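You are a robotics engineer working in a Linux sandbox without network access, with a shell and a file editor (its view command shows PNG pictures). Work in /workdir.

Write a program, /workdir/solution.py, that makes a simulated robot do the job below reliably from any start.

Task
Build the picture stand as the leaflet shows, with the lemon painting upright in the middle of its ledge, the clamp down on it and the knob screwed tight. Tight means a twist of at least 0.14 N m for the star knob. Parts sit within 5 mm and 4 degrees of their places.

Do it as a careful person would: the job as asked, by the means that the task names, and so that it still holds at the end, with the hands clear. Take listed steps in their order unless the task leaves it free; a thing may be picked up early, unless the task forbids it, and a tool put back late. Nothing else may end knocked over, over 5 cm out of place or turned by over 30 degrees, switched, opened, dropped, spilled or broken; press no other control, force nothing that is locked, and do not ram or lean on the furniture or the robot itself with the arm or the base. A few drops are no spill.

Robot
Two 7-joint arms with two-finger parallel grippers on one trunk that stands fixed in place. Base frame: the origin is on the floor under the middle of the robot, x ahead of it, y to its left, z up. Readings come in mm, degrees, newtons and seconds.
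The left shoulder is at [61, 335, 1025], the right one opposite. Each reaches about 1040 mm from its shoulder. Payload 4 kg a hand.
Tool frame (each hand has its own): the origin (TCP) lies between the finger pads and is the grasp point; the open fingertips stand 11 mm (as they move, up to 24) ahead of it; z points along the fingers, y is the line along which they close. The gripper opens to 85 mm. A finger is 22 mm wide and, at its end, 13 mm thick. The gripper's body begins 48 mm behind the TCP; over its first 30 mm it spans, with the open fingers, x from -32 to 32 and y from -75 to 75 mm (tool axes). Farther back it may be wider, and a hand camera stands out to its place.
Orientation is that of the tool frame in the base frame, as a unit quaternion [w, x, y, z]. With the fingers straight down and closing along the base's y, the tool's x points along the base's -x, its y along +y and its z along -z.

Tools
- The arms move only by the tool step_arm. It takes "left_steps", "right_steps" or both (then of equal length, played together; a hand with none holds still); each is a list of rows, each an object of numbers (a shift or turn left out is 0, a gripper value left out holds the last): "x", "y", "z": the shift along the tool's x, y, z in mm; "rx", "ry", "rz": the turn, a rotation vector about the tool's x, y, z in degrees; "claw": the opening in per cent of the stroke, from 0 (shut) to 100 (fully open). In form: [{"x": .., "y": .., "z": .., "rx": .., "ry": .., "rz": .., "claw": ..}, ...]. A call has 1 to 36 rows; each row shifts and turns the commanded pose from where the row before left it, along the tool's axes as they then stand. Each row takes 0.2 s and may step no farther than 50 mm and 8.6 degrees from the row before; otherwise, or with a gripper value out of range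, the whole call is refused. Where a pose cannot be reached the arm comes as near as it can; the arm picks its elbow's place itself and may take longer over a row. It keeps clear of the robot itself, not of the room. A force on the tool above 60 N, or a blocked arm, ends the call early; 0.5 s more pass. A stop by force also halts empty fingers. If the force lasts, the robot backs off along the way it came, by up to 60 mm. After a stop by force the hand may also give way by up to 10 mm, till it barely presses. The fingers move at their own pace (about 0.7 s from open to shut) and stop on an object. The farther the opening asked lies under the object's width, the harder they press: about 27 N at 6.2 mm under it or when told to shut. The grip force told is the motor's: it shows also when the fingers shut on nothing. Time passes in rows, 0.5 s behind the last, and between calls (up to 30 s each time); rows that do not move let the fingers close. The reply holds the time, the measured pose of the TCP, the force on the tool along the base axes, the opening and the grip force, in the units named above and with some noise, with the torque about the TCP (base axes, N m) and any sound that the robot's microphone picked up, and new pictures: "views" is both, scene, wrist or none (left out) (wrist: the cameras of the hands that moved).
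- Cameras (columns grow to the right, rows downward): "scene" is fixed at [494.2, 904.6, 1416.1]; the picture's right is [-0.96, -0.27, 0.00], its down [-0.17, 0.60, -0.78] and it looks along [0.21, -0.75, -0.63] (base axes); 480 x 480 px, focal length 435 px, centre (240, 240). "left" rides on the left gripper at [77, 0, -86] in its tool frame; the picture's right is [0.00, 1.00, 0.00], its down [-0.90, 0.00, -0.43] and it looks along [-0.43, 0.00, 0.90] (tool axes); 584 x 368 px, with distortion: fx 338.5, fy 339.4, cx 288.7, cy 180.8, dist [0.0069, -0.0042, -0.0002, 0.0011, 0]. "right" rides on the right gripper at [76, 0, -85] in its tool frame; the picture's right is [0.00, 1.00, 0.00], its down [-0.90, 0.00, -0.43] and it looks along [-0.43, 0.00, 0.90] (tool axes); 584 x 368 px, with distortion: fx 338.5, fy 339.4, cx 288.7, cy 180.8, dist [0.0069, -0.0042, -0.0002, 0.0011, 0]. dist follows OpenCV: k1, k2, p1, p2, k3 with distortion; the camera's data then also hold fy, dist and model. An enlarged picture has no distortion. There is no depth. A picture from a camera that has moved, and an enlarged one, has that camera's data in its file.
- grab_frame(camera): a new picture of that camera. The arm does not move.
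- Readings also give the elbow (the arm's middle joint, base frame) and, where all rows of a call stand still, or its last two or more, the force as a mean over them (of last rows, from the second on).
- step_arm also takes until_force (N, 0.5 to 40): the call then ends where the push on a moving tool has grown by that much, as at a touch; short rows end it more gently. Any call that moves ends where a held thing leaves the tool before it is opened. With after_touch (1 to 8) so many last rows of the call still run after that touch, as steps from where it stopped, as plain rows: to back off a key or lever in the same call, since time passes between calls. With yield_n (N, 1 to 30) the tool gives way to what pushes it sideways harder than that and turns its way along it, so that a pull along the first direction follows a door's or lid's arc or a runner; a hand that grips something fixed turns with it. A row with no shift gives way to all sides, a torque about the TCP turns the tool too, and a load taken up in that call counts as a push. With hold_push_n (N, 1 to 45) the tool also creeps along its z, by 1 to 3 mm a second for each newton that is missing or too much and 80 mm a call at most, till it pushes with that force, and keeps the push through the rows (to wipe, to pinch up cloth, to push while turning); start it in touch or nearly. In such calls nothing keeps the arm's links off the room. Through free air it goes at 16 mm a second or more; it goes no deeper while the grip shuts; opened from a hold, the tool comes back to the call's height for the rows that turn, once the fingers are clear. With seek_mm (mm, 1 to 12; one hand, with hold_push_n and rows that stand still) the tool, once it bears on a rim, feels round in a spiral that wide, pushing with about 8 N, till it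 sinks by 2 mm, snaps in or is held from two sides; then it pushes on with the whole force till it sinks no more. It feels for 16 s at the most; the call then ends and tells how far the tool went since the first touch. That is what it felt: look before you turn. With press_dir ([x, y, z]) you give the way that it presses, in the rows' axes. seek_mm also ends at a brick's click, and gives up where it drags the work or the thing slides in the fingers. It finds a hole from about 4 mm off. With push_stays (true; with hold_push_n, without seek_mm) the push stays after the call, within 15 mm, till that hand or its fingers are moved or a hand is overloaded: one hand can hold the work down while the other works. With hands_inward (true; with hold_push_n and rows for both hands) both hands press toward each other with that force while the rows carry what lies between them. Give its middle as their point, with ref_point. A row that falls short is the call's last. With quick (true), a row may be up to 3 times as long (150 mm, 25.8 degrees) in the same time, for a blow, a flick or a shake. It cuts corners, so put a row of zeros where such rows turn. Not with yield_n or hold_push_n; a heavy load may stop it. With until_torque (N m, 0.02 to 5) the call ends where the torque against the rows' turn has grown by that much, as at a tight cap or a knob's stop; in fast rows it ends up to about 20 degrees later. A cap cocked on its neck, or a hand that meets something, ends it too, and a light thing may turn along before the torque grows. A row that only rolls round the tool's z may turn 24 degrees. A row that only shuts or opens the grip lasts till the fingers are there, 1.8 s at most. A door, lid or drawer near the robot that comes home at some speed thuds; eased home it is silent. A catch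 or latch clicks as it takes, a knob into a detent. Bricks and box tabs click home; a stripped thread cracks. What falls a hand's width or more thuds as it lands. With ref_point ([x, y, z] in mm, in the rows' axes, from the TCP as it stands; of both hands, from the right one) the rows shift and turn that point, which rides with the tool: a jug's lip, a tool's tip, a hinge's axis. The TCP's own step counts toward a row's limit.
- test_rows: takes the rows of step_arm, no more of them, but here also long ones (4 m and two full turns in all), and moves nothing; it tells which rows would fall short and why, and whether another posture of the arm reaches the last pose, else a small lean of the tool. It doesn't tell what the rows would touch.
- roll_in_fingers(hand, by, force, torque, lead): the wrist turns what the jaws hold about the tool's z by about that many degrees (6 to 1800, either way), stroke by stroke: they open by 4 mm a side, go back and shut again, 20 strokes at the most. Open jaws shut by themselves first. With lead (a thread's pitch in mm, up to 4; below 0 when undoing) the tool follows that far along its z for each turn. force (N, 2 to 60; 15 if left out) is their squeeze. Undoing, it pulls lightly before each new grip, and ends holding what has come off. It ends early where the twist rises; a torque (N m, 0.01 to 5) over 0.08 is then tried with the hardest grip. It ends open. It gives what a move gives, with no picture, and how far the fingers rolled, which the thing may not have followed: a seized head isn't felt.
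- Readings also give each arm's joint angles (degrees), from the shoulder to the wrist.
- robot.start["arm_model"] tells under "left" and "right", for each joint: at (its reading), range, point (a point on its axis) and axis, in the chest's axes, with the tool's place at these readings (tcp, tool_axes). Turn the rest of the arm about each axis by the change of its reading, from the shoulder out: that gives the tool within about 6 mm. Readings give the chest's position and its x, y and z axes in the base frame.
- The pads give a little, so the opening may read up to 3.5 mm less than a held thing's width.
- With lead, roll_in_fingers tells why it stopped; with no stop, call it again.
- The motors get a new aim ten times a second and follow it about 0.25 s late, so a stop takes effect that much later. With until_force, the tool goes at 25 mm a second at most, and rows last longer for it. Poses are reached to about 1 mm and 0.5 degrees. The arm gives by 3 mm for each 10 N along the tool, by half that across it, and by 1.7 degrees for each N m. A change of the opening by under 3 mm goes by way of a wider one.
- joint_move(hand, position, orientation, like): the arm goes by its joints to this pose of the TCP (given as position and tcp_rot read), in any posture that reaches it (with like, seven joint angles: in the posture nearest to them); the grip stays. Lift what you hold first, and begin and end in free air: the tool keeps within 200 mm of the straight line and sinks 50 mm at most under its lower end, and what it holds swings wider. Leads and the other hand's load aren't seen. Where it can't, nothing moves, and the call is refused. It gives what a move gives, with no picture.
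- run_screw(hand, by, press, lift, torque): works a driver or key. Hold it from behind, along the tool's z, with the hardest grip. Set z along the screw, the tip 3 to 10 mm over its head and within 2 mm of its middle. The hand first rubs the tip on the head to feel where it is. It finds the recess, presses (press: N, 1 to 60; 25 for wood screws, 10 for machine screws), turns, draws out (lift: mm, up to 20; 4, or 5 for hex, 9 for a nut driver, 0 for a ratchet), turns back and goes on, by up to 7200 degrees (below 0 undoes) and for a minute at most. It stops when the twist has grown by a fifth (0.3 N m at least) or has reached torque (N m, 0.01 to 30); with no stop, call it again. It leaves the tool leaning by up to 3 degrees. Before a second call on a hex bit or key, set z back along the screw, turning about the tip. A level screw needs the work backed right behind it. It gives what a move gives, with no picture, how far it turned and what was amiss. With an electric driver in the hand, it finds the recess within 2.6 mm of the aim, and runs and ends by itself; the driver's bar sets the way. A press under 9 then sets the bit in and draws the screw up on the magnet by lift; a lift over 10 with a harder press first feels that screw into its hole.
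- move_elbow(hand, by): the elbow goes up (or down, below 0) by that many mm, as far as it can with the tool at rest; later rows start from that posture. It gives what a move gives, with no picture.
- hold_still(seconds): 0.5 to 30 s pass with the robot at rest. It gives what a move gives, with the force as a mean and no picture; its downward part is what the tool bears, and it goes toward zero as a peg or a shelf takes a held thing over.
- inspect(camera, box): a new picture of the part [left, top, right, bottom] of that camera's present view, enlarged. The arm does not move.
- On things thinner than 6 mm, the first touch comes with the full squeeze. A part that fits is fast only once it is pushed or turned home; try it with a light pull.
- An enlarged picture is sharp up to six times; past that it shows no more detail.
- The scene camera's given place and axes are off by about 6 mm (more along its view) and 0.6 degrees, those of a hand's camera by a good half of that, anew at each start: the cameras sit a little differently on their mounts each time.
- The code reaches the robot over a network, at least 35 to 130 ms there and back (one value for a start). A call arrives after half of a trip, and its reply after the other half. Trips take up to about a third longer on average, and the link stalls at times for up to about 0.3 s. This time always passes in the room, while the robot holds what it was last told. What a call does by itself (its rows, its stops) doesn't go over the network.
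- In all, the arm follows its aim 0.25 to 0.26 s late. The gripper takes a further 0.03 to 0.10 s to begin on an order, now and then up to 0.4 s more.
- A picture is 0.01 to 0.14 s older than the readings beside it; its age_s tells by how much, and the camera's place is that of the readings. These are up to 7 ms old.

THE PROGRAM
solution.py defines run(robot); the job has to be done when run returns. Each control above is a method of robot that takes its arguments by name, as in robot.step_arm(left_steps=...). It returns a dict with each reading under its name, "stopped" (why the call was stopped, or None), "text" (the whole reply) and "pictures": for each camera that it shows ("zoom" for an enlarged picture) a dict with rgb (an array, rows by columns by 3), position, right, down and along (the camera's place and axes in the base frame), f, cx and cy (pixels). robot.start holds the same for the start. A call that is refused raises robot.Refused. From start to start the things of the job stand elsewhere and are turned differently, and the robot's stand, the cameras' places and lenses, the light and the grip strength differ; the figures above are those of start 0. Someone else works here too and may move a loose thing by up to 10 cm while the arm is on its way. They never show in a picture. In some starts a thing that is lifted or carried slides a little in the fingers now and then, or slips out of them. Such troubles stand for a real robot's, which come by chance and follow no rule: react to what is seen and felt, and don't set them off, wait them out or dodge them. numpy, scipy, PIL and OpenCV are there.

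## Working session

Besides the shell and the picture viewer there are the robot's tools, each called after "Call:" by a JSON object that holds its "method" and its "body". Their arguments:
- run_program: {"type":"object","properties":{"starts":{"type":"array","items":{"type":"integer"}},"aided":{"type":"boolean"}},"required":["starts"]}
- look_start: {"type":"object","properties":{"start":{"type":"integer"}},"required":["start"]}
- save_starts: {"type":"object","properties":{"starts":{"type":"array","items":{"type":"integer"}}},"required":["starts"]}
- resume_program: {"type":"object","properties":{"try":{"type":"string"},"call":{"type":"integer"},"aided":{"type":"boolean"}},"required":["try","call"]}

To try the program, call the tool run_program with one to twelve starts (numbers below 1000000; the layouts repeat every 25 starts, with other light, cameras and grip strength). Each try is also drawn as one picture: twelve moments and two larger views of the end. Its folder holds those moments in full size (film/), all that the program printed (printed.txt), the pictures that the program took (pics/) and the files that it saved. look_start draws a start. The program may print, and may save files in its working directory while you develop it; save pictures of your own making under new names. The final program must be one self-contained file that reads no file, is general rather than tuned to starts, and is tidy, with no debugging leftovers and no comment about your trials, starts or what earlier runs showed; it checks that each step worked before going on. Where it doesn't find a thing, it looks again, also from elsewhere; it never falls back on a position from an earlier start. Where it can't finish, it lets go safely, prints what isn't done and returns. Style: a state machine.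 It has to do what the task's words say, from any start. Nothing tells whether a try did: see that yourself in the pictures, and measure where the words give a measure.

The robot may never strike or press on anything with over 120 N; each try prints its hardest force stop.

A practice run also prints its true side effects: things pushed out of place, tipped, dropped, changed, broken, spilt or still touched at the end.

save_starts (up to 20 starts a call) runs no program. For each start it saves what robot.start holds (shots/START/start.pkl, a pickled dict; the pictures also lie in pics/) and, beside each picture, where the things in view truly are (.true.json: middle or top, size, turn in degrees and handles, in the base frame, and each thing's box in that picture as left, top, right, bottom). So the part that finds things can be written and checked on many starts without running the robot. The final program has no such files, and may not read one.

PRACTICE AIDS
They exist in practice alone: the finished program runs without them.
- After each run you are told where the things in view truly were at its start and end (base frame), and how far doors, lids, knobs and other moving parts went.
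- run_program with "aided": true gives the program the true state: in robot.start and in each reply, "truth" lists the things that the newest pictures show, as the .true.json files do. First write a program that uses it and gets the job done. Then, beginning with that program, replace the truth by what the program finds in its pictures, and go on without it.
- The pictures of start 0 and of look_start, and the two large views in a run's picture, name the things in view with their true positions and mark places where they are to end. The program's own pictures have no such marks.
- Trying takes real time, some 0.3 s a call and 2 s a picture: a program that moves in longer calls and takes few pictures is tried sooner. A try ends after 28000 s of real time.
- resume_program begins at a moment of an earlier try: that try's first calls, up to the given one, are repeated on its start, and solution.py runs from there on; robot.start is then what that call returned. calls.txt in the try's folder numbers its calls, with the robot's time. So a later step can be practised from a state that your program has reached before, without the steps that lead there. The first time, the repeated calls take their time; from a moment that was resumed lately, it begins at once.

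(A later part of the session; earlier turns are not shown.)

```bash
cd /workdir/dev && cat h_parts.py g_shape.py k_cell.py
```

```text
ORDER = ("mast", "right post", "left post", "ledge", "rail", "painting", "clamp", "knob")
BEAM = shift(0.0, -22.5, 46.0) @ turn(EX, -12.0)
MORTISE = 28.0
MAST_TOP = 290.0 - MORTISE
POST_SPACING = 90.0
INSERT = shift(0.0, -17.0, 36.0) @ turn(EX, 90.0)
STAR = (29.0, 42.7)
STUD = 12.5
KNOB_ON_ITS_SIDE = shift(0.0, -20.0, 2.65) @ turn(EX, -70.3)
IN_REST = shift(z=6.0)
IN_BLOCK = shift(z=19.0 - STUD)


def base_shape():
    s = Shape()
    for k in (1, -1):
        s.block((k * 114.2, k * 135.8, -102.3, 102.3, 0, 38), 3.0)
    s.block((-117, 117, 62.3, 87.5, 9.5, 29), 3.0)
    s.block((-114, 114, -30, 22, -33.8, 0), T=BEAM)
    s.hole(0, 0, 14.0, 7.0, 1, BEAM)
    for k in (1, -1):
        s.hole(k * POST_SPACING, 0, 10.0, 8.0, 1, BEAM)
    return s.finish()


def mast_shape():
    s = Shape()
    s.block((-14, 14, -7, 7, 0, 273.5))
    s.taper([(273.5, 14, 7), (283.3, 12.3, 5.4), (290, 7.5, 3.5)])
    s.rows = s.rows[np.abs(s.rows[:, 2] - 272.5) > 0.01]
    return s.finish()


def post_shape():
    s = Shape()
    s.block((-10, 10, -8, 8, 0, 163))
    s.block((-6, 6, -5, 5, 163, 181))
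    return s.finish()


def ledge_shape():
    s = Shape()
    s.block((-110, 110, -44, -9.2, 0, 13))
    s.block((-110, 110, -44, -35, 12.99, 21))
    s.block((-26, 26, -13.9, 16.7, 0, 36))
    s.hole(0, 36, 14.45, 7.4, 1)
    s.hole(0, 0, 14.45, 7.4, -1)
    return s.finish()


def rail_shape():
    s = Shape()
    s.block((-110, 110, -14, 14, 0, 18))
    for z, up in ((18, 1), (0, -1)):
        s.hole(0, z, 14.45, 7.45, up)
        for k in (1, -1):
            s.hole(k * POST_SPACING, z, 6.45, 5.4, up)
    return s.finish()


def painting_shape():
    s = Shape()
    s.block((-100, 100, -8.6, 8.6, 0, 160), 0.6)
    return s.finish()


def clamp_shape():
    s = Shape()
    s.block((-25, 25, -16.5, 16.4, 0, 54))
    s.block((-25, 25, -42.4, -16.5, 0, 9))
    s.block((-25, 25, -42.4, -33.3, -8, 0))
    s.hole(0, 54, 14.5, 7.35, 1)
    s.hole(0, 0, 14.5, 7.35, -1)
    s.ring(INSERT, 5.4)
    s.ring(INSERT, 3.2, True)
    return s.finish()


def knob_shape():
    s = Shape()
    s.rod(3.0, 0, STUD)
    s.rod(7.0, STUD, STAR[0])
    s.ring(shift(z=STUD) @ turn(EX, 180), 7.0, rounding=0.45)
    a = np.radians(np.arange(12) * 30.0)
    star = np.tile([15.6, 12.1], 6)[:, None] * np.c_[np.cos(a), np.sin(a), 0 * a]
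    s.outline(star + STAR[1] * EZ, EZ, 1.0)
    s.outline(star[::-1] + STAR[0] * EZ, -EZ, 1.0)
    for k in range(0, 12, 2):
        s.edge(star[k] + STAR[0] * EZ, star[k] + STAR[1] * EZ, unit(np.cross(star[k] - star[k - 1], EZ)),
               unit(np.cross(star[k + 1] - star[k], EZ)), 2.0)
    for k in range(3):
        s.block((-7, 7, -12, 12, *STAR), T=turn(EZ, 60 * k), edges=False)
    return s.finish()


def rest_shape():
    s = Shape()
    for k in (1, -1):
        s.block((-60, 60, k * 9.2, k * 35, 0, 22))
    s.block((-60, 60, -9.2, 9.2, 0, 5.7), edges=False)
    return s.finish()


def block_shape():
    s = Shape()
    s.block((-30, 30, -30, 30, 0, 19))
    s.ring(shift(z=19), 3.6, True)
    s.finish()
    s.boxes = Boxes.of([(-30, 30, 3 * k, 30 * k, 0, 19) for k in (1, -1)])
    return s


class Grip:
    """Tool poses, in a part's frame, that close on two opposite faces of it; the span is one box or several."""

    def __init__(self, shape, span, axis, anchors, cost, T=np.eye(4),
                 depths=(1.0, 3.0, 5.0, 9.0, 14.0), angles=np.arange(0.0, 360.0, 15.0)):
        low, high = np.moveaxis(np.array(span, float).reshape(-1, 3, 2), 2, 0)
        self.width = high[0, axis] - low[0, axis]
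        closing, tip = np.eye(3)[axis], fingertip(self.width)
        turns = np.array([tool_frame((0, 0, 0), rot(closing, a) @ np.roll(closing, 1), side * closing)
                          for a in angles for side in (1, -1)])
        t, a, d = (g.ravel() for g in np.meshgrid(range(len(turns)), range(len(anchors)), depths))
        poses = turns[t]
        poses[:, :3, 3] = np.array(anchors, float)[a] + poses[:, :3, 2] * (d - tip)[:, None]
        pad = np.array([(x, 0, tip - z, 1) for x in np.linspace(-9, 9, 5) for z in np.linspace(1.5, 34.5, 12)])
        spots = (poses @ pad.T)[:, :3].transpose(0, 2, 1)[:, :, None]
        area = 13.2 * ((spots > low) & (spots < high)).all(3).any(2).sum(1)
        poses = T @ poses
        hand = Boxes.join([hand_boxes(self.width + 12.0), knuckle_boxes(self.width + 3.0)])
        room = np.minimum(*(gap(hand.at(poses @ shift(z=-back)), shape.boxes, 10.0) for back in (0.0, 20.0)))
        keep = (area > 110.0) & (room > 2.5)
        self.poses = poses[keep]
        self.cost = (50.0 * np.maximum(0.0, 1.0 - area / 330.0) + np.broadcast_to(cost, len(anchors))[a])[keep]


def stick_grips(shape, half_x, half_y, length, best):
    heights = np.arange(55.0, length - 20.0, 15.0)
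    span, anchors = (-half_x, half_x, -half_y, half_y, 0, length), heights[:, None] * EZ
    return [Grip(shape, span, axis, anchors, 0.15 * np.abs(heights - best) + 10.0 * axis,
                 depths=(-3.0, -1.0, 1.0, 3.0, 5.0, 10.0)) for axis in (0, 1)]


def base_grips(shape):
    places = np.arange(-80.0, 81.0, 20.0)
    return [Grip(shape, (-114, 114, -30, 22, -34, 0), 1, [(x, -4, -17) for x in places],
                 0.4 * np.abs(places), BEAM, depths=(3.0, 7.0, 11.0))]


def ledge_grips(shape):
    places = np.array([-95.0, -75.0, -55.0, 55.0, 75.0, 95.0])
    sleeve = [(0, y, z) for y in (-6, 0, 6) for z in (18, 24, 29)]
    return [Grip(shape, (-26, 26, -13.9, 16.7, 0, 36), 0, sleeve, 0.0, depths=(3.0, 8.0, 13.0)),
            Grip(shape, (-110, 110, -44, -9.2, 0, 13), 1, [(x, -26.6, 6.5) for x in places], 0.3 * np.abs(places)),
            Grip(shape, (-110, 110, -44, -35, 0, 21), 2, [(x, -30, 10.5) for x in places], 0.4 * np.abs(places))]


def rail_grips(shape):
    places = np.arange(-90.0, 91.0, 15.0)
    return [Grip(shape, (-110, 110, -14, 14, 0, 18), axis, [(x, 0, 9) for x in places],
                 0.15 * np.abs(places), depths=(-6.0, -2.0, 1.0, 3.5, 6.0, 11.0)) for axis in (1, 2)]


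def painting_grips(shape):
    rim = [(x, 0, z) for x in np.arange(-90.0, 91.0, 15.0) for z in (8, 152)]
    rim += [(x, 0, z) for x in (-92, 92) for z in np.arange(20.0, 141.0, 20.0)]
    return [Grip(shape, (-100, 100, -8.6, 8.6, 0, 160), 1, rim, [0.25 * abs(x) for x, _, _ in rim],
                 depths=(3.0, 7.0, 12.0))]


def clamp_grips(shape):
    span, depths = (-25, 25, -16.5, 16.4, 0, 54), (3.0, 8.0, 13.0)
    side = [span, (-25, 25, -42.4, -16.5, 0, 9), (-25, 25, -42.4, -33.3, -8, 0)]
    anchors = [(0, 0, 18), (0, 0, 27), (0, 0, 36), (0, -9, 21), (0, -9, 13), (0, -15, 8)]
    return [Grip(shape, side, 0, anchors, (2.0, 0.0, 2.0, 6.0, 8.0, 12.0), depths=depths),
            Grip(shape, span, 1, [(x, 0, 34) for x in (-10, 0, 10)], 15.0, depths=depths),
            Grip(shape, span, 2, [(x, 0, 27) for x in (-10, 0, 10)], 15.0, depths=depths)]


def knob_grips(shape):
    """Across two sides of the star, across two of its points, and across the neck."""
    kinds = (((-9, 9, -13.5, 13.5, *STAR), 36.0, 0.0, 0, (2.0, 6.0)),
             ((-13, 13, -15, 15, *STAR), 35.0, 20.0, 30, (0.0, 2.0, 5.0)),
             ((-9, 9, -7, 7, STUD, STAR[0]), 17.0, 20.0, 30, (0.0, 2.0, 5.0)))
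    return [Grip(shape, span, 1, [height * EZ], cost, turn(EZ, a + roll), depths)
            for span, height, cost, roll, depths in kinds for a in (0, 60, 120)]


class Part:
    """A thing on the table: its model, its place in the stand and what is known of it.

    The seat is given in the beam's frame, and the entry is the lift above the seat at which the
    part first meets the stand. Twins are the turns that leave it the same.
    """

    def __init__(self, name, shape, material, usual, grips=None, seat=None, entry=0.0, twins=()):
        self.name, self.shape, self.material, self.seat, self.entry = name, shape, material, seat, entry
        self.grips = grips(shape) if grips else []
        self.twins = self.lookalikes = [np.eye(4), *twins]
        self.rests = [moved(usual, -apply(usual, shape.middle) * (1, 1, 0))]
        self.rests += [T for T in shape.resting_poses(self.twins)
                       if all(T[2, :3] @ (usual @ twin)[2, :3] < 0.97 for twin in self.twins)]
        self.layings = self.rests
        self.pose = self.hold = self.last_seen = None
        self.fitted = self.stuck = self.upset = False

    def boxes(self):
        return self.shape.boxes.at(self.pose)

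    def shun(self, grasp):
        """Makes a grasp that led to a trouble, and those much like it, dearer."""
        for grip in self.grips:
            off = inv(grasp) @ grip.poses
            grip.cost += 20.0 * ((np.linalg.norm(off[:, :3, 3], axis=1) < 4.0) & (off[:, 2, 2] > 0.99))


def in_its_rest(part, pose):
    return part.name == "painting" and pose[2, 2] > 0.99 and abs((pose @ inv(IN_REST))[2, 3] - TABLE_HEIGHT) < 3.0


def over_the_block(part, pose, block):
    """Whether it is the knob, upright with its stud at the hole of the block."""
    return (part.name == "knob" and pose[2, 2] > 0.95 and block.pose is not None
            and np.linalg.norm((pose - block.pose)[:2, 3]) < 15.0)


def stood_up(painting):
    """The upright pose of a painting that leans in the play of its rest."""
    return frame(apply(painting, 8.0 * EZ) - 8.0 * EZ, rot(EZ, heading(painting)))


def rest_under(painting):
    return stood_up(painting) @ inv(IN_REST)


def half_turns(height):
    return [turn(EZ, 180)] + [shift(z=height) @ turn(axis, 180) for axis in (EX, EY)]


def make_parts():
    upright, lying, clamp_seat = np.eye(4), turn(EX, -90), shift(z=173.0)
    parts = [Part("base", base_shape(), "beech", upright, base_grips),
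             Part("mast", mast_shape(), "beech", shift(z=7) @ lying, lambda s: stick_grips(s, 14, 7, 273, 100),
                  shift(z=-MORTISE), MORTISE, [turn(EZ, 180)])]
    parts += [Part(f"{side} post", post_shape(), "beech", shift(z=8) @ lying,
                   lambda s: stick_grips(s, 10, 8, 163, 85), shift(x, 0, -MORTISE), MORTISE, [turn(EZ, 180)])
              for side, x in (("right", POST_SPACING), ("left", -POST_SPACING))]
    parts += [Part("ledge", ledge_shape(), "beech", upright, ledge_grips, shift(), MAST_TOP),
              Part("rail", rail_shape(), "beech", upright, rail_grips, shift(z=163.0 - MORTISE), 127.0,
                   half_turns(18.0)),
              Part("painting", painting_shape(), "canvas", IN_REST, painting_grips, shift(0, -24.0, 13.0), 23.0),
              Part("clamp", clamp_shape(), "beech", shift(z=16.4) @ lying, clamp_grips, clamp_seat, MAST_TOP - 173.0),
              Part("knob", knob_shape(), "plastic", upright, knob_grips, clamp_seat @ INSERT, 0.0,
                   [turn(EZ, a) for a in range(60, 360, 60)]),
              Part("rest", rest_shape(), "walnut", upright, twins=[turn(EZ, 180)]),
              Part("block", block_shape(), "walnut", upright, twins=[turn(EZ, a) for a in (90, 180, 270)])]
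    parts = {part.name: part for part in parts}
    parts["painting"].lookalikes = [np.eye(4)] + half_turns(160.0)
    parts["knob"].rests[-1] = KNOB_ON_ITS_SIDE
    return parts


# ------------------------------------------------------------ part models

class Shape:
    """A rigid model: boxes for collisions and hiding, edge samples for matching pictures."""

    def __init__(self):
        self.boxes = Boxes.of([])
        self.rows = np.zeros((0, 14))

    def edge(self, a, b, n1, n2, radius):
        """A convex edge from a to b between faces with normals n1 and n2, rounded by radius."""
        a, b, n1, n2 = (np.asarray(v, float) for v in (a, b, n1, n2))
        length = np.linalg.norm(b - a)
        n = int(length / 1.5 + 0.73)
        ends = min(0.3, (min(radius, 3.0) + 0.5) / length) if n > 2 else 0.0
        t = ends + (1 - 2 * ends) * (np.arange(n) + 0.5) / max(n, 1)
        core = a + t[:, None] * (b - a) - radius * (n1 + n2) / (1.0 + n1 @ n2)
        rest = np.r_[unit(b - a), n1, n2, radius, length / max(n, 1)]
        self.rows = np.r_[self.rows, np.c_[core, np.tile(rest, (n, 1))]]

    def outline(self, points, normal, radius, closed=True):
        """The rim of a face; the face lies to the left, seen from outside."""
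        points = np.asarray(points, float)
        for a, b in zip(points if closed else points[:-1], np.roll(points, -1, 0)):
            self.edge(a, b, normal, unit(np.cross(b - a, normal)), radius)

    def block(self, span, radius=1.0, T=np.eye(4), edges=True):
        box = Boxes.of([span]).at(T)
        self.boxes = Boxes.join([self.boxes, box])
        c, A, h = box.centre[0], box.axes[0].T, box.half[0]
        for i, s, t in itertools.product(range(3 * edges), (-1, 1), (-1, 1)):
            j, k = (i + 1) % 3, (i + 2) % 3
            middle = c + s * h[j] * A[j] + t * h[k] * A[k]
            self.edge(middle - h[i] * A[i], middle + h[i] * A[i], s * A[j], t * A[k], radius)

    def hole(self, x, z, half_x, half_y, up, T=np.eye(4)):
        corners = [(x + s * half_x, t * half_y, z) for s, t in ((1, 1), (1, -1), (-1, -1), (-1, 1))]
        self.outline(apply(T, corners[::up]), up * T[:3, 2], 1.5)

    def ring(self, T, radius, inward=False, rounding=0.3):
        a = np.linspace(0, 2 * np.pi, max(12, int(radius * 3)), endpoint=False)[::-1 if inward else 1]
        self.outline(apply(T, radius * 1.01 * np.c_[np.cos(a), np.sin(a), 0 * a]), T[:3, 2], rounding)

    def rod(self, radius, z0, z1):
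        side = radius * 0.7
        self.block((-side, side, -side, side, z0, z1), edges=False)
        for s, t in itertools.product((-1, 1), repeat=2):
            self.edge((s * radius, t * radius, z0), (s * radius, t * radius, z1), s * EX, t * EY, radius)

    def taper(self, levels):
        """A tip whose section goes through the levels (z, half width, half thickness)."""
        for (z0, x0, y0), (z1, x1, y1) in zip(levels, levels[1:]):
            self.block((-x1, x1, -y1, y1, z0, z1), edges=False)
            for s, t in itertools.product((-1, 1), repeat=2):
                self.edge((s * x0, t * y0, z0), (s * x1, t * y1, z1),
                          unit((s * (z1 - z0), 0, x0 - x1)), unit((0, t * (z1 - z0), y0 - y1)), 0.4)
        self.outline([(x1, y1, z1), (-x1, y1, z1), (-x1, -y1, z1), (x1, -y1, z1)], EZ, 0.4)

    def finish(self):
        """Drops the samples that lie on joints between blocks."""
        core, n1, n2, radius = self.rows[:, :3], self.rows[:, 6:9], self.rows[:, 9:12], self.rows[:, 12:13]
        corner = core + radius * (n1 + n2) / (1.0 + (n1 * n2).sum(1, keepdims=True))
        covered = []
        for a, b in ((1, 1), (1, -1), (-1, 1)):
            d = (corner + 0.6 * (a * n1 + b * n2))[:, None] - self.boxes.centre
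            covered.append((np.abs(np.einsum("pbi,bij->pbj", d, self.boxes.axes)) < self.boxes.half).all(2).any(1))
        rim = ~covered[0] & ~covered[1] & covered[2]
        self.rows = self.rows[~np.any(covered, 0) | (rim & (radius[:, 0] == 1.5)) | (radius[:, 0] < 0.5)]
        corners = self.boxes.corners()
        self.middle = (corners.min(0) + corners.max(0)) / 2
        self.size = np.linalg.norm(corners - self.middle, axis=1).max()
        return self

    def resting_poses(self, twins):
        """The ways it can lie on a table, centred over the origin, the steadiest first."""
        points = self.boxes.corners()
        weight = np.average(self.boxes.centre, 0, self.boxes.half.prod(1))
        found = []
        for plane in np.unique(ConvexHull(points).equations.round(4), axis=0):
            down, height = plane[:3], -(plane[:3] @ weight + plane[3])
            if any((twin[:3, :3] @ down) @ other > 0.97 for twin in twins for _, other, _ in found):
                continue
            R = tool_frame((0, 0, 0), -down, np.cross(-down, EX if abs(down[0]) < 0.8 else EY))[:3, :3].T
            foot = ((points - weight) @ R.T)[np.abs(points @ down + plane[3]) < 0.3, :2]
            margin = -ConvexHull(foot, qhull_options="QJ").equations[:, 2].max()
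            if margin > 0.11 * height:
                middle = R @ self.middle
                found.append((margin / height, down, frame((-middle[0], -middle[1], -plane[3]), R)))
        return [T for _, _, T in sorted(found, key=lambda f: -f[0])]

    def propped_poses(self, rest):
        """Poses like the resting one, but on top of something or with one side on it."""
        corners = self.boxes.corners()
        found = [moved(rest, height * EZ) for height in (16.0, 32.0, 48.0)]
        for axis, length in zip((EY, EX), np.ptp(apply(rest, corners), axis=0)):
            for rise, side in itertools.product((15.0, 30.0, 48.0, 70.0, 100.0, 135.0), (1, -1)):
                if rise < 0.85 * length:
                    T = turn(axis, side * np.degrees(np.arcsin(rise / length))) @ rest
                    found.append(moved(T, -np.r_[apply(T, self.middle)[:2], apply(T, corners)[:, 2].min()]))
        return found


# ---------------------------------------------------------- the work place

SURVEY = {"right": (((730, -110), 20, 76, 90), ((680, -400), -40, 66, 140), ((720, -310), -5, 72, 180),
                    ((730, -40), 30, 70, 200), ((730, -300), 0, 76, 270)),
          "left": (((700, 470), 5, 76, 90), ((690, 520), 15, 72, 165), ((720, 260), -10, 72, 180),
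                   ((720, 60), -35, 70, 210), ((730, 200), -10, 76, 270))}
RESTING_PLACES = ((400, 300, 1090), (340, 270, 1150), (420, 330, 1300), (380, 520, 1150))


def swept(arm, track, opening=85.0):
    """Boxes of the arm at the postures of a track."""
    tools, points = arm.kin.forward(track[np.unique(np.linspace(0, len(track) - 1, 4).astype(int))])
    limbs = limb_boxes(arm.kin, points)
    return Boxes.join([limbs.item(i) for i in range(len(tools))] + [hand_boxes(opening).at(T) for T in tools])


def views(target, distance, azimuth, elevation, rolls):
    """Tool poses whose camera looks at the target, a little above the fingers in its picture."""
    z, x = rot(EZ, azimuth) @ rot(EY, elevation) @ EX, rot(EZ, azimuth) @ EY
    camera = frame(np.asarray(target) - distance * z, np.stack([x, np.cross(z, x), z], 1))
    return np.array([camera @ turn(EZ, roll) @ turn(EX, -5.0) @ inv(CAMERA_MOUNT) for roll in rolls])


class Room:
    """The table and what bounds it; cautious until it has been seen."""

    def __init__(self):
        self.table, self.front, self.wall = TABLE_HEIGHT, 440.0, -450.0
        self.leaflet, self.leaflet_half = shift(900.0, 300.0), 400.0
        self.clutter = 200.0

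    def place_leaflet(self, foot):
        """From points on the near outline of its white sheet, most of which lie on its foot."""
        fits = []
        for angle in np.arange(-30.0, 30.5, 1.0):
            local = foot @ rot(EZ, angle)[:2, :2]
            near = np.percentile(local[:, 0], 8)
            fits.append(((np.abs(local[:, 0] - near) < 6.0).sum(), angle, near))
        count, angle, near = max(fits)
        if count > 50:
            local = foot @ rot(EZ, angle)[:2, :2]
            along = local[local[:, 0] < near + 15.0, 1]
            self.leaflet = turn(EZ, angle) @ shift(near - 5.0, (along.min() + along.max()) / 2)
            self.leaflet_half = max(np.ptp(along) / 2 + 15.0, 450.0 - np.ptp(along) / 2)

    def boxes(self):
        top, half = self.table, self.leaflet_half
        leaflet = Boxes.of([(x, 300, -half, half, top, top + z) for x, z in ((0, 70), (25, 150), (55, 285))])
        return Boxes.join([leaflet.at(self.leaflet),
                           Boxes.of([(self.front, 1400, -900, 1600, top - 60, top + self.clutter),
                                     (-600, 1400, self.wall - 200, self.wall, 0, 2600),
                                     (self.front, 1400, self.wall + 1260, 1600, top, top + 70)])])


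class Cell:
    """The robot among the things: free moves and pictures.

    Drawn is how far the robot has moved the painting's rest from its place, and touched is where the rest
    stood before a move that is not yet counted in that.
    """

    def __init__(self, robot):
        self.rig = Rig(robot)
        self.arms = list(self.rig.arms.values())
        self.room = Room()
        self.parts = make_parts()
        self.drawn, self.touched = np.eye(4), None
        self.rng = np.random.default_rng(0)

    def things(self, *without):
        """Boxes of the parts that stand or lie at known places."""
        return Boxes.join(part.boxes() for part in self.parts.values()
                          if part.pose is not None and part.hold is None and part not in without)

    def lose(self, part, upset=False):
        """Notes that the part has to be looked for; upset, it may lie on any side."""
        if not upset and in_its_rest(part, part.pose):
            self.parts["rest"].pose = None
        part.last_seen, part.pose, part.hold = apply(part.pose, part.shape.middle), None, None
        part.fitted, part.stuck, part.upset = False, False, part.upset or upset

    def note_rest(self, pose):
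        if self.touched is not None:
            self.drawn, self.touched = self.drawn @ inv(self.touched) @ pose, None
        self.parts["rest"].pose = pose

    def obstacles(self, *without):
        return Boxes.join([self.room.boxes(), self.things(*without)])

    def space(self, arm):
        load = arm.load.shape.boxes.at(arm.load.hold) if arm.load else None
        return Space(arm.kin, self.obstacles(), Boxes.join([TRUNK, self.rig.other(arm).boxes()]), arm.opening, load)

    def risk(self, a, b):
        """How bad it would be for a part to fall between the places a and b; 1 at the least."""
        (x, y, z), room = np.moveaxis((a + b) / 2, -1, 0), self.room
        inside = np.minimum(np.minimum(x - room.front, 900.0 - x), np.minimum(y - room.wall, 720.0 - y))
        risk = 1.0 + (z - room.table) / 150.0 + np.maximum(110.0 - inside, 0.0) / 15.0
        for part in (self.parts["base"], self.parts["painting"]):
            if part.pose is not None and part.hold is None:
                risk += np.maximum(170.0 - np.hypot(x - part.pose[0, 3], y - part.pose[1, 3]), 0.0) / 40.0
        return risk

    def way_to(self, arm, q, straight=True):
        """Joint waypoints to the posture q, or None; a load stays low and over the table if it can."""
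        space, start, path = self.space(arm), arm.joints, None
        if arm.load and np.abs(q - start).max() > 15.0:
            path = space.carrying(start, q, apply(arm.load.hold, arm.load.shape.middle), self.risk, self.rng)
        for space.brink in ([self.room.front] if arm.load else []) + [-np.inf]:
            path = path or space.route(start, q, self.rng, straight)
        return path and [leg for a, b in zip([start] + path, path) for leg in space.legs(a, b)]

    def reach(self, arm, q):
        """Moves through free air to the posture q; tells whether there was a way."""
        for attempt in range(5):
            way = self.way_to(arm, q, attempt < 2)
            if way is None:
                return False
            if all(arm.swing(leg) for leg in way):
                return True
        return False

    def travel(self, arm, q):
        """Reaches the posture q, with the other arm parked first if need be."""
        if not self.reach(arm, q):
            self.park(self.rig.other(arm), swept(arm, np.linspace(arm.joints, q, 4)))
            if not self.reach(arm, q):
                raise Trouble(f"no free way for the {arm.name} arm")

    def go_to_any(self, arm, poses, costs=0.0, keep_clear=None):
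        """Travels to the best of the poses; tells whether one could be reached."""
        space, costs = self.space(arm), np.broadcast_to(costs, len(poses))
        if keep_clear is not None:
            space.robot = Boxes.join([space.robot, keep_clear])
        near = np.flatnonzero(space.within_reach(poses))
        near, failed = near[np.argsort(costs[near])], []
        for some in np.split(near, np.arange(150, len(near), 150)):
            index, q, swivel, _ = space.postures(poses[some], 8.0)
            cost = (costs[some][index] + 0.25 * np.abs(swivel)
                    + 0.4 * np.linalg.norm((q - arm.joints) * JOINT_COST, axis=1))
            for batch in np.split(q[np.argsort(cost)], np.arange(300, len(q), 300)):
                for goal in batch[space.clearance(batch) >= 25.0] if len(batch) else ():
                    if all(np.abs(goal - other).max() > 40.0 for other in failed):
                        if self.reach(arm, goal):
                            return True
                        failed.append(goal)
                    if len(failed) == 2:
                        return False
        return False

    def picture(self, arm, points=None):
        """A picture of the arm's camera, enlarged about the points if some are given."""
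        arm.steady()
        robot, box = self.rig.robot, None
        if points is not None:
            c = apply(inv(arm.pose @ arm.mount), points)
            pixels = LENS[1:] + LENS[0] * c[:, :2] / np.maximum(c[:, 2:], 20.0)
            low, high = np.maximum(pixels.min(0), 0), np.minimum(pixels.max(0), PICTURE_SIZE)
            share = max(((high - low) / PICTURE_SIZE).max(), 1 / 6)
            if share < 0.85:
                corner = np.clip((low + high - share * PICTURE_SIZE) / 2, 0, (1 - share) * PICTURE_SIZE)
                box = np.r_[corner, corner + share * PICTURE_SIZE].tolist()
        if box is None:
            data = robot.grab_frame(camera=arm.name)["pictures"][arm.name]
        else:
            data = robot.inspect(camera=arm.name, box=box)["pictures"]["zoom"]
        fingers = finger_boxes(arm.opening).at(arm.pose).grown(2.0)
        return Picture(data, arm, arm.pose[:3, 3], Boxes.join([fingers, self.rig.other(arm).boxes(False)]))

    def park(self, arm, keep_clear=None):
        """Takes the arm back from the table's middle, unless it holds a part."""
        side = 1.0 if arm.name == "left" else -1.0
        poses = np.array([tool_frame((x, side * y, z), rot(EY, -lean) @ -EZ, rot(EZ, roll) @ EY)
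                          for x, y, z in RESTING_PLACES for lean in (0, 25, 60) for roll in range(0, 360, 45)])
        costs = np.repeat(25.0 * np.arange(len(RESTING_PLACES)), 24)
        return not arm.load and (self.go_to_any(arm, poses, costs, keep_clear) or self.go_to_any(arm, poses, costs))

    def survey(self, arm, variety=0.0):
        """Pictures of the arm's side of the table from several places; variety scatters them."""
        pictures = []
        for (x, y), azimuth, elevation, roll in SURVEY[arm.name]:
            x, y, azimuth = (x, y, azimuth) + variety * self.rng.uniform(-1.0, 1.0, 3) * (80.0, 60.0, 30.0)
            turns = np.array([0, 20, -20, 40, -40])
            poses = np.concatenate([views((x, y, self.room.table), distance, azimuth, elevation, roll + turns)
                                    for distance in (460.0, 520.0)])
            if self.go_to_any(arm, poses, np.r_[np.abs(turns), np.abs(turns) + 15]):
                pictures.append(self.picture(arm))
        return pictures
```

```bash
cd /workdir/dev && cat n_hands.py
```

```text
# ------------------------------------------------------------ handling parts

NUDGES = ((0.0, 0.0), (0.0, 0.0), (0.0, -0.9), (0.0, 0.9), (0.9, 0.0), (-0.9, 0.0))
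LIGHT_PUSH = 2.5
ON_THE_MAST = ("ledge", "rail", "clamp")
TENON_TOP = 18.0
ROLLING_HAND = Boxes.of([(-60, 60, -60, 60, -160, -100)], 45.0)
THREAD = 10.3
TORQUE = 0.35
FINGERS_OFF_CLAMP = 27.5


class Hands:
    """Takes parts, lays them down and fits them."""

    def __init__(self, cell, eyes):
        self.cell, self.eyes, self.parts = cell, eyes, cell.parts

    def make_way(self, arm, track):
        """Parks the other arm if it stands near the track."""
        other, sweep = self.cell.rig.other(arm), swept(arm, track)
        if gap(other.boxes().at(np.eye(4)[None]), sweep, 60.0)[0] < 60.0:
            self.cell.park(other, sweep)

    def check_grip(self, plan):
        if not plan.width - 4.5 < plan.arm.opening < plan.width + 4.5:
            raise BadHold(f"the fingers stand at {plan.arm.opening:.0f} mm on the {plan.part.name}")

    def approach(self, plan):
        """Brings the open fingers round the part; returns the rest of the tool's path."""
        arm, part, planned = plan.arm, plan.part, plan.part.pose
        self.make_way(arm, plan.take_track)
        self.cell.travel(arm, plan.take_track[0])
        arm.grip(plan.opening)
        arm.way_out = [arm.pose]
        for k in (1, 2):
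            self.still_there(part, arm)
            path = part.pose @ inv(planned) @ plan.take_path
            if arm.line(path[k], pace=4.0, rest=2, until_force=6.0):
                self.cell.lose(part)
                raise Trouble(f"the fingers met something on their way to the {part.name}")
        self.still_there(part, arm)
        path = part.pose @ inv(planned) @ plan.take_path[2:]
        if difference(arm.pose, path[0])[0] > 0.8:
            arm.line(path[0], pace=2.0, until_force=6.0)
        return path[1:]

    def still_there(self, part, arm):
        if not self.eyes.confirm(part, [self.cell.picture(arm)]):
            self.cell.lose(part)
            raise Trouble(f"the {part.name} is no longer where it was")

    def grasp(self, plan):
        """Closes the fingers on the part; returns the rest of the tool's path."""
        arm, part = plan.arm, plan.part
        path = self.approach(plan)
        arm.grip(0.0)
        self.check_grip(plan)
        arm.load, part.hold, part.stuck = part, inv(plan.grasp), False
        return path

    def take(self, plan):
        arm, path = plan.arm, self.grasp(plan)
        arm.way_out = list(path)
        if arm.line(path[0], pace=4.0, until_force=16.0) or arm.line(path[1], pace=8.0):
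            raise Trouble(f"the {plan.part.name} did not come up")
        arm.way_out = []
        self.check_grip(plan)

    def draw_near(self, plan):
        """Slides the painting in its rest to where it can be lifted out upright."""
        arm, painting, rest = plan.arm, plan.part, self.parts["rest"]
        planned = painting.pose
        path = self.approach(plan)
        goal, self.cell.touched = stood_up(painting.pose @ inv(planned) @ plan.way[-1]), rest_under(painting.pose)

        def go(poses, opening):
            stopped = arm.line(*poses, pace=3.0, until_force=10.0)
            arm.way_out = [arm.pose @ shift(z=-55.0)]
            if stopped:
                self.cell.lose(painting)
                raise Trouble("the painting's rest does not slide")
            arm.grip(opening)

        go(path[:1], plan.width + 26.0)
        go(path[1:2], plan.width + 13.0)
        go(path[2:3], 0.0)
        self.check_grip(plan)
        go(raised(path[3:8], 0.7), plan.width + 13.0)
        go(path[8:9], plan.width + 26.0)
        go(path[9:10], plan.opening)
        arm.line(*path[10:], pace=4.0, until_force=8.0)
        arm.way_out, painting.pose, rest.pose = [], goal, rest_under(goal)
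        self.still_there(painting, arm)
        self.cell.note_rest(rest_under(painting.pose))

    def rake(self, plan):
        """Draws the part nearer with the fingertips; it then has to be found anew."""
        arm, part = plan.arm, plan.part
        path = self.approach(plan)
        stopped = arm.line(*path[:-2], pace=3.0, until_force=10.0)
        part.pose = moved(part.pose, (arm.pose - path[0])[:3, 3])
        self.cell.lose(part, upset=part.name != "base")
        clear = moved(arm.pose, 5.0 * unit((path[0] - path[-3])[:3, 3]))
        arm.way_out = [clear @ shift(z=-60.0)]
        if arm.line(clear, *arm.way_out, pace=4.0, until_force=8.0) or stopped:
            raise Trouble(f"the {part.name} does not slide freely")
        arm.way_out = []

    def push_back(self, plan):
        """Pushes the empty rest toward its place and looks where it has got to."""
        arm, rest, path = plan.arm, plan.part, plan.take_path
        self.make_way(arm, plan.take_track)
        self.cell.travel(arm, plan.take_track[0])
        arm.grip(0.0)
        stopped = arm.line(path[2], pace=4.0, until_force=5.0) or arm.line(*path[3:-2], pace=2.5, until_force=8.0)
        arm.line(arm.pose @ shift(z=-60.0), pace=8.0)
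        arm.grip(60.0)
        pictures, step = [self.cell.picture(arm)], inv(rest.pose) @ plan.way[-1]
        guesses = [rest.pose @ shift(y=a * step[1, 3]) @ turn(EZ, b * heading(step))
                   for a, b in itertools.product((0.0, 0.4, 0.7, 1.0, 1.3), (0.0, 0.5, 0.8, 1.1, 1.4, 1.7))]
        body = max((refit(rest, T, pictures, self.cell.things(rest), 9.0) for T in guesses),
                   key=lambda body: body.support + body.weakest)
        dev_confirm(self.eyes, rest, body, pictures)  # DEV
        self.cell.touched = rest.pose
        self.cell.note_rest(body.pose if borne_out(body) else plan.way[-1])
        if stopped:
            raise Trouble("the painting's rest cannot be pushed back")

    def let_go(self, plan):
        """Opens the fingers and draws them back."""
        arm, part = plan.arm, plan.part
        part.pose, part.hold, arm.load = arm.pose @ part.hold, None, None
        arm.way_out = [arm.pose @ shift(z=-60.0)]
        arm.grip(plan.width + SLACK)
        if arm.line(arm.pose @ shift(z=-25.0), pace=4.0, until_force=6.0) or arm.line(*arm.way_out, pace=10.0):
            raise Trouble(f"the fingers caught on something when leaving the {part.name}")
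        arm.way_out = []

    def back_out(self, plan):
        """After a trouble: notes a part that has left the fingers, and takes the hand into free air."""
        arm, part = plan.arm, plan.part
        arm.wait(1.0)
        if arm.load and arm.opening < plan.width - 4.5:
            part.pose, arm.load = arm.pose @ part.hold, None
            self.cell.lose(part, upset=True)
            arm.way_out = [arm.pose @ shift(z=-60.0)] if arm.way_out else []
        if arm.way_out and not arm.load and arm.opening < plan.opening - 3.0:
            arm.grip(plan.opening)
        way, arm.way_out, arm.aim = arm.way_out, [], arm.pose
        if way:
            arm.line(*way, pace=4.0, until_force=15.0)

    def sights(self, plan):
        """The points that the other hand's camera should have in view while the part is put in place."""
        part = plan.part
        if not plan.fits:
            return np.concatenate([part.shape.boxes.at(T).corners() for T in (plan.way[0], plan.way[-1])])
        sides = np.array(list(itertools.product((-1, 1), (-1, 1), (0, 1)))) * (32.0, 22.0, 25.0)
        return np.concatenate([apply(self.aim_of(part, h), sides) for h in (2.0, part.entry + 8.0)]
                              + [self.joint_points(part, part.entry / 2)])

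    def sweep(self, plan):
        """The room that the arm takes up while it puts the part in place."""
        groups = [swept(plan.arm, plan.put_track, plan.width + SLACK)]
        if plan.fits and plan.part.name == "knob":
            groups.append(ROLLING_HAND.at(plan.way[-1] @ plan.grasp))
        return Boxes.join(groups)

    def watch_over(self, plan):
        """Takes the other hand's camera to where it sees the part being put in place; tells whether it could."""
        across = (plan.way[-1] @ plan.grasp)[:3, 1]
        if plan.fits and plan.part.name == "knob":
            across = self.parts["base"].pose[:3, 0]
        return self.eyes.watch(self.cell.rig.other(plan.arm), self.sights(plan),
                               lambda direction: 1.0 - abs(direction @ across), self.sweep(plan))

    def bring(self, plan):
        """Brings the held part to the start of its way, with the other hand's camera watching."""
        arm, eye = plan.arm, self.cell.rig.other(plan.arm)
        watching = self.watch_over(plan) and eye.pose[:3, 3].tolist()
        if not watching:
            self.make_way(arm, plan.put_track)
        elif plan.fits:
            self.eyes.measure([self.cell.picture(eye)])
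        self.cell.travel(arm, plan.put_track[0])
        self.check_grip(plan)
        if not watching or np.linalg.norm(eye.pose[:3, 3] - watching) > 20.0:
            self.watch_over(plan)

    def set_down(self, plan):
        arm, part, place = plan.arm, plan.part, plan.way[-1]
        part.hold = self.eyes.rough_hold(arm, arm.pose, [self.cell.picture(a) for a in self.cell.arms])
        self.check_slide(plan)
        tool, arm.way_out = place @ inv(part.hold), [arm.pose]
        arm.settle(raised(tool, LIFT - 5.0))
        stopped = arm.line(raised(tool, 6.0), pace=4.0, until_force=5.0)
        if stopped or not arm.line(raised(tool, -5.0), pace=1.0, until_force=3.0):
            raise Trouble(f"the {part.name} did not come down on the table")
        self.check_grip(plan)
        self.let_go(plan)
        part.pose = place
        if not self.eyes.confirm(part, [self.cell.picture(a) for a in self.cell.arms]):
            self.cell.lose(part, upset=True)

    def set_in_block(self, plan):
        """Stands the knob in the hole of its block."""
        arm, knob, block, eye = plan.arm, plan.part, self.parts["block"], self.cell.rig.other(plan.arm)

        def tool_at(*place):
            aim = block.pose @ IN_BLOCK @ shift(*place)
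            return aim @ turn(EZ, heading(inv(aim) @ arm.pose @ knob.hold)) @ inv(knob.hold)

        def look():
            points = apply(block.pose, list(itertools.product((-35.0, 35.0), (-35.0, 35.0), (0.0, 70.0))))
            pictures = [self.cell.picture(arm), self.cell.picture(eye), self.cell.picture(eye, points)]
            self.eyes.measure(pictures, arm, holder=block)

        look()
        arm.way_out = [arm.pose]
        for x, y in NUDGES:
            arm.settle(tool_at(0.0, 0.0, STUD + 8.0))
            look()
            arm.settle(tool_at(x, y, STUD + 3.0))
            arm.line(tool_at(x, y, 0.5), pace=0.5, until_force=2.5)
            self.check_grip(plan)
            height = (inv(block.pose @ IN_BLOCK) @ arm.pose @ knob.hold)[2, 3]
            print("    in block", round(height, 1), arm.force)  # DEV
            if height < 5.0:
                self.let_go(plan)
                return self.eyes.place(knob, knob.pose)
        raise Trouble("the knob does not go into its block")

    def put_back(self, plan):
        """Lowers the part, however it sits in the fingers, where it was taken from."""
        arm = plan.arm
        self.make_way(arm, plan.take_track)
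        self.cell.travel(arm, plan.take_track[-1])
        arm.way_out = [arm.pose]
        arm.line(raised(arm.pose, -LIFT - 12.0), pace=2.0, until_force=4.0)
        self.let_go(plan)
        self.cell.lose(plan.part, upset=True)

    def check_slide(self, plan):
        distance, angle = difference(inv(plan.part.hold), plan.grasp)
        if distance > 9.0 or angle > 7.0:
            raise Trouble(f"the {plan.part.name} has slid in the fingers")

    def aim_of(self, part, height):
        """The pose that the part should have at a height over its seat, on the stand as last measured."""
        beam, parts = self.parts["base"].pose @ BEAM, self.parts
        if part.name == "knob":
            return parts["clamp"].pose @ INSERT @ shift(z=height)
        if part.name == "painting":
            ledge = frame(parts["ledge"].pose[:3, 3], beam[:3, :3])
            yaw = heading(inv(beam) @ parts["ledge"].pose)
            return ledge @ turn(EZ, yaw) @ part.seat @ shift(0.0, -np.interp(height, (12, 30), (0.4, 4.0)), height)
        if part.name not in ON_THE_MAST:
            return beam @ part.seat @ shift(z=height)
        mast = parts["mast"].pose @ shift(z=MORTISE)
        mast = mast @ turn(EZ, -heading(inv(beam) @ mast))
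        if part.name == "ledge":
            mast = between(beam, mast, np.interp(height, (170.0, 230.0), (0.0, 1.0)))
        aim = mast @ part.seat @ shift(z=height)
        if part.name == "rail" and height < 40.0:
            right, left = (apply(inv(aim) @ parts[name].pose, 181.0 * EZ) for name in ("right post", "left post"))
            yaw = np.degrees(np.arctan2(*(right - left)[1::-1]))
            aim = aim @ shift(*(right + left)[:2] / 2) @ turn(EZ, yaw)
        return aim

    def joint_points(self, part, height):
        """Points round the joint that the part meets next, when it is at that height."""
        wide = part.name == "painting" or (part.name in ("ledge", "rail") and height < part.entry)
        x = 112.0 if wide else 34.0
        return apply(self.aim_of(part, height), list(itertools.product((-x, x), (-22.0, 22.0), (-35.0, 30.0))))

    def height_of(self, arm):
        part = arm.load
        return (inv(self.aim_of(part, 0.0)) @ arm.pose @ part.hold)[2, 3]

    def look_at_joint(self, plan, twice=False):
        """Measures the stand and the held part; twice, the other hand also looks from a second side."""
        arm, eye = plan.arm, self.cell.rig.other(plan.arm)
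        points = self.joint_points(plan.part, self.height_of(arm))
        pictures = [self.cell.picture(arm), self.cell.picture(eye), self.cell.picture(eye, points)]
        first = unit(points.mean(0) - pictures[1].pose[:3, 3])
        if twice and self.eyes.watch(eye, points, lambda d: (d @ first) ** 2, self.sweep(plan)):
            pictures += [self.cell.picture(eye), self.cell.picture(eye, points)]
        self.eyes.measure(pictures, arm)

    def relabel(self, plan):
        """Names the held part's sides so that it ends at its seat, not at a twin of it."""
        part, tool = plan.part, plan.way[-1] @ plan.grasp
        seat = self.parts["base"].pose @ BEAM @ part.seat
        twin = min(part.twins, key=lambda twin: difference(tool @ part.hold @ twin, seat)[1])
        part.hold, plan.grasp, plan.way = part.hold @ twin, inv(twin) @ plan.grasp, [T @ twin for T in plan.way]

    def tool_at(self, arm, height, x=0.0, y=0.0, yaw=0.0):
        """The tool pose that has the held part at a height over its seat, and a little off if so asked."""
        return self.aim_of(arm.load, height) @ shift(x, y) @ turn(EZ, yaw) @ inv(arm.load.hold)

    def lower(self, plan, height, pace, force):
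        """Lowers the held part along its way; tells whether it got to that height unhindered."""
        arm, start = plan.arm, self.height_of(plan.arm)
        goals = [self.tool_at(arm, h) for h in np.linspace(start, height, int(abs(start - height) / 20.0) + 3)[1:]]
        stopped = arm.line(*goals, pace=pace, until_force=force)
        arm.take_up(self.aim_of(plan.part, 0.0)[:3, 2])
        self.check_grip(plan)
        print("    at", plan.part.name, round(self.height_of(arm), 1), bool(stopped), arm.force)  # DEV
        return not stopped

    def feel_in(self, plan, mouth):
        """Circles wider and wider under a light push till the part sinks past the mouth; tells whether it did."""
        arm, angles = plan.arm, np.linspace(0.0, 2.0 * np.pi, 13)
        down = -arm.pose[:3, :3].T @ self.aim_of(plan.part, 0.0)[:3, 2]
        for radius in (0.8, 1.3, 1.8, 2.3, 2.8):
            height = self.height_of(arm)
            circle = [self.tool_at(arm, height, radius * np.cos(a), radius * np.sin(a), 0.3 * radius * np.sin(2.0 * a))
                      for a in angles + 4.0 * radius]
            arm.line(*circle, self.tool_at(arm, height), hold_push_n=LIGHT_PUSH, press_dir=down.tolist())
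            self.check_grip(plan)
            print("    felt", radius, round(self.height_of(arm), 1), arm.force)  # DEV
            if self.height_of(arm) < mouth - 5.0:
                return True
        return False

    def pass_mouth(self, plan, mouth):
        """Takes the part from over the mouth of a joint into it, looking anew whenever it is held up."""
        arm, close_fit = plan.arm, mouth < 30.0 and plan.part.name != "painting"
        for attempt in range(4):
            arm.settle(self.tool_at(arm, mouth + 8.0))
            self.look_at_joint(plan, twice=close_fit or attempt > 0)
            self.check_slide(plan)
            arm.settle(self.tool_at(arm, mouth + 3.5))
            if self.lower(plan, mouth - (7.0 if close_fit else 20.0), 0.5 if close_fit else 1.0, 3.5):
                return
            if self.feel_in(plan, mouth if close_fit else mouth - 13.0):
                return
            up = self.aim_of(plan.part, 0.0)[:3, 2]
            arm.line(moved(arm.pose, (mouth + 8.0 - self.height_of(arm)) * up), pace=2.0)
        raise Trouble(f"the {plan.part.name} does not go in")

    def insert(self, plan):
        """Lowers the held part through each of its joints to its seat."""
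        arm, part = plan.arm, plan.part
        self.relabel(plan)
        self.look_at_joint(plan)
        self.check_slide(plan)
        arm.way_out = [self.tool_at(arm, part.entry + 9.0), self.tool_at(arm, part.entry + 32.0)]
        for mouth in [part.entry] + [TENON_TOP] * (part.name == "rail"):
            if self.height_of(arm) > mouth - 5.0:
                if mouth < part.entry:
                    self.slide_to(plan, mouth + 8.0)
                self.pass_mouth(plan, mouth)
        self.slide_to(plan, 0.0)

    def slide_to(self, plan, height):
        """Slides the part on down to a height; where it binds, it is lined up anew."""
        arm = plan.arm
        for attempt in range(5):
            free = self.height_of(arm) < height + 8.0 or self.lower(plan, height + 4.0, 2.0, 6.0)
            if free or self.height_of(arm) < height + 9.0:
                self.lower(plan, height if height else -2.5, 0.7, 5.0)
            felt = self.height_of(arm) - height
            if height and felt < 3.0:
                return
            self.look_at_joint(plan)
            seen = self.height_of(arm) - height
            if min(seen, (felt + seen) / 2) < 2.0 + 0.6 * attempt:
                return
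            self.check_slide(plan)
            arm.line(self.tool_at(arm, self.height_of(arm) + 2.0), pace=1.0, until_force=6.0)
        raise Trouble(f"the {plan.part.name} does not go home")

    def on_axis(self, arm, height, roll=0.0):
        """The tool pose that holds the knob in line with the insert, rolled on from how it is now."""
        aim = self.aim_of(arm.load, height)
        return aim @ turn(EZ, heading(inv(aim) @ arm.pose @ arm.load.hold) - roll) @ inv(arm.load.hold)

    def start_thread(self, plan):
        """Sets the knob's stud into the insert and turns it till the thread holds it against a light pull."""
        arm = plan.arm
        self.look_at_joint(plan)
        self.check_slide(plan)
        arm.way_out = [arm.pose]
        for x, y in NUDGES:
            arm.line(self.on_axis(arm, 14.0), pace=3.0, until_force=8.0)
            arm.line(*(self.on_axis(arm, 14.0, roll) for roll in np.linspace(0.0, -160.0 - arm.roll, 16)))
            arm.way_out = [arm.pose]
            for height in (8.0, 3.0):
                arm.settle(self.on_axis(arm, height))
                self.look_at_joint(plan)
            nudge = self.aim_of(arm.load, 0.0)[:3, :3] @ (x, y, 0.0)
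            arm.settle(moved(self.on_axis(arm, 2.5), nudge))
            stopped = arm.line(moved(self.on_axis(arm, -4.0), nudge), pace=0.4, until_force=2.5)
            self.check_grip(plan)
            print("    touch", bool(stopped), round(self.height_of(arm), 1), arm.force)  # DEV
            if stopped and self.height_of(arm) > -2.5:
                continue
            for _ in range(2):
                arm.line(*(self.on_axis(arm, self.height_of(arm), roll) for roll in np.linspace(0.0, 160.0, 28)[1:]),
                         hold_push_n=3.0)
            print("    turned", round(self.height_of(arm), 1), arm.force)  # DEV
            held = arm.line(arm.pose @ shift(z=-5.0), pace=0.4, until_force=4.5)
            self.look_at_joint(plan)
            print("    pull", bool(held), round(self.height_of(arm), 1), arm.force)  # DEV
            if self.height_of(arm) < -3.5:
                return
        raise Trouble("the knob's thread does not take")

    def knob_height(self, arm):
        """Looks how far the stud's tip stands over the mouth of the insert."""
        knob, eye = self.parts["knob"], self.cell.rig.other(arm)
        points = self.joint_points(knob, 0.0)
        pictures = [self.cell.picture(arm), self.cell.picture(eye), self.cell.picture(eye, points)]
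        poses = [self.aim_of(knob, height) @ turn(EZ, roll) for height in (-6.0, -9.5) for roll in (0, 15, 30, 45)]
        bodies = [Body(knob.shape, T, Freedom(T, (1.5, 1.5, 3.0, 0.5, 0.5, 10.0))) for T in poses]
        for body in bodies:
            fit_bodies([body], pictures, self.cell.things(knob), 4.0)
        knob.pose = max(bodies, key=lambda body: body.support + body.weakest).pose
        if not borne_out(self.eyes.measure(pictures)[knob]):
            self.cell.lose(knob, upset=True)
            raise Trouble("the knob is not to be seen in the clamp")
        return (inv(self.aim_of(knob, 0.0)) @ knob.pose)[2, 3]

    def leave_in_thread(self, plan):
        arm, knob = plan.arm, plan.part
        knob.pose, knob.hold, knob.fitted, arm.load = arm.pose @ knob.hold, None, True, None
        arm.way_out = [arm.pose @ shift(z=-60.0)]
        arm.grip(plan.width + SLACK)

    def tighten(self, plan):
        """Rolls the knob on in the fingers till it bears on the mast with the torque asked."""
        arm, knob = plan.arm, plan.part
        if not arm.way_out:
            self.watch_over(plan)
            self.cell.travel(arm, plan.put_track[-1])
        self.knob_height(arm)
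        for _ in range(8):
            axis = self.aim_of(knob, FINGERS_OFF_CLAMP + fingertip(plan.width))
            star = apply(inv(axis) @ knob.pose, STAR[1] * EZ)
            tool = tool_frame(apply(axis, star * (1, 1, 0)), -axis[:3, 2], arm.pose[:3, 1])
            arm.way_out = [tool @ shift(z=-60.0)]
            if arm.line(tool, pace=3.0, until_force=6.0):
                raise Trouble("the fingers met something on their way to the knob")
            stopped = arm.rig.call("roll_in_fingers", hand=arm.name, by=900.0, force=15.0, torque=TORQUE, lead=0.1)
            arm.aim, arm.way_out = arm.pose, [arm.pose @ shift(z=-60.0)]
            height = self.knob_height(arm)
            print("    height", round(height, 2), stopped)  # DEV
            if stopped and "torque" in stopped and height < 1.5 - THREAD:
                arm.line(*arm.way_out, pace=4.0, until_force=6.0)
                arm.way_out = []
                return
        raise Trouble("the knob does not come tight")

    def check_seat(self, part):
        """Looks whether the part that was just let go sits at its place."""
        part.pose, part.fitted = settled(part, self.parts["base"].pose)[0], True
        body = self.eyes.measure([self.cell.picture(arm) for arm in self.cell.arms], fresh=[part])[part]
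        print("    seated", part.name, np.round(difference(part.pose, self.parts["base"].pose @ BEAM @ part.seat), 1))  # DEV
        if not (borne_out(body) and self.eyes.in_place(part, part.pose)):
            self.cell.lose(part, upset=True)
            raise Trouble(f"the {part.name} is not seen at its place")
```

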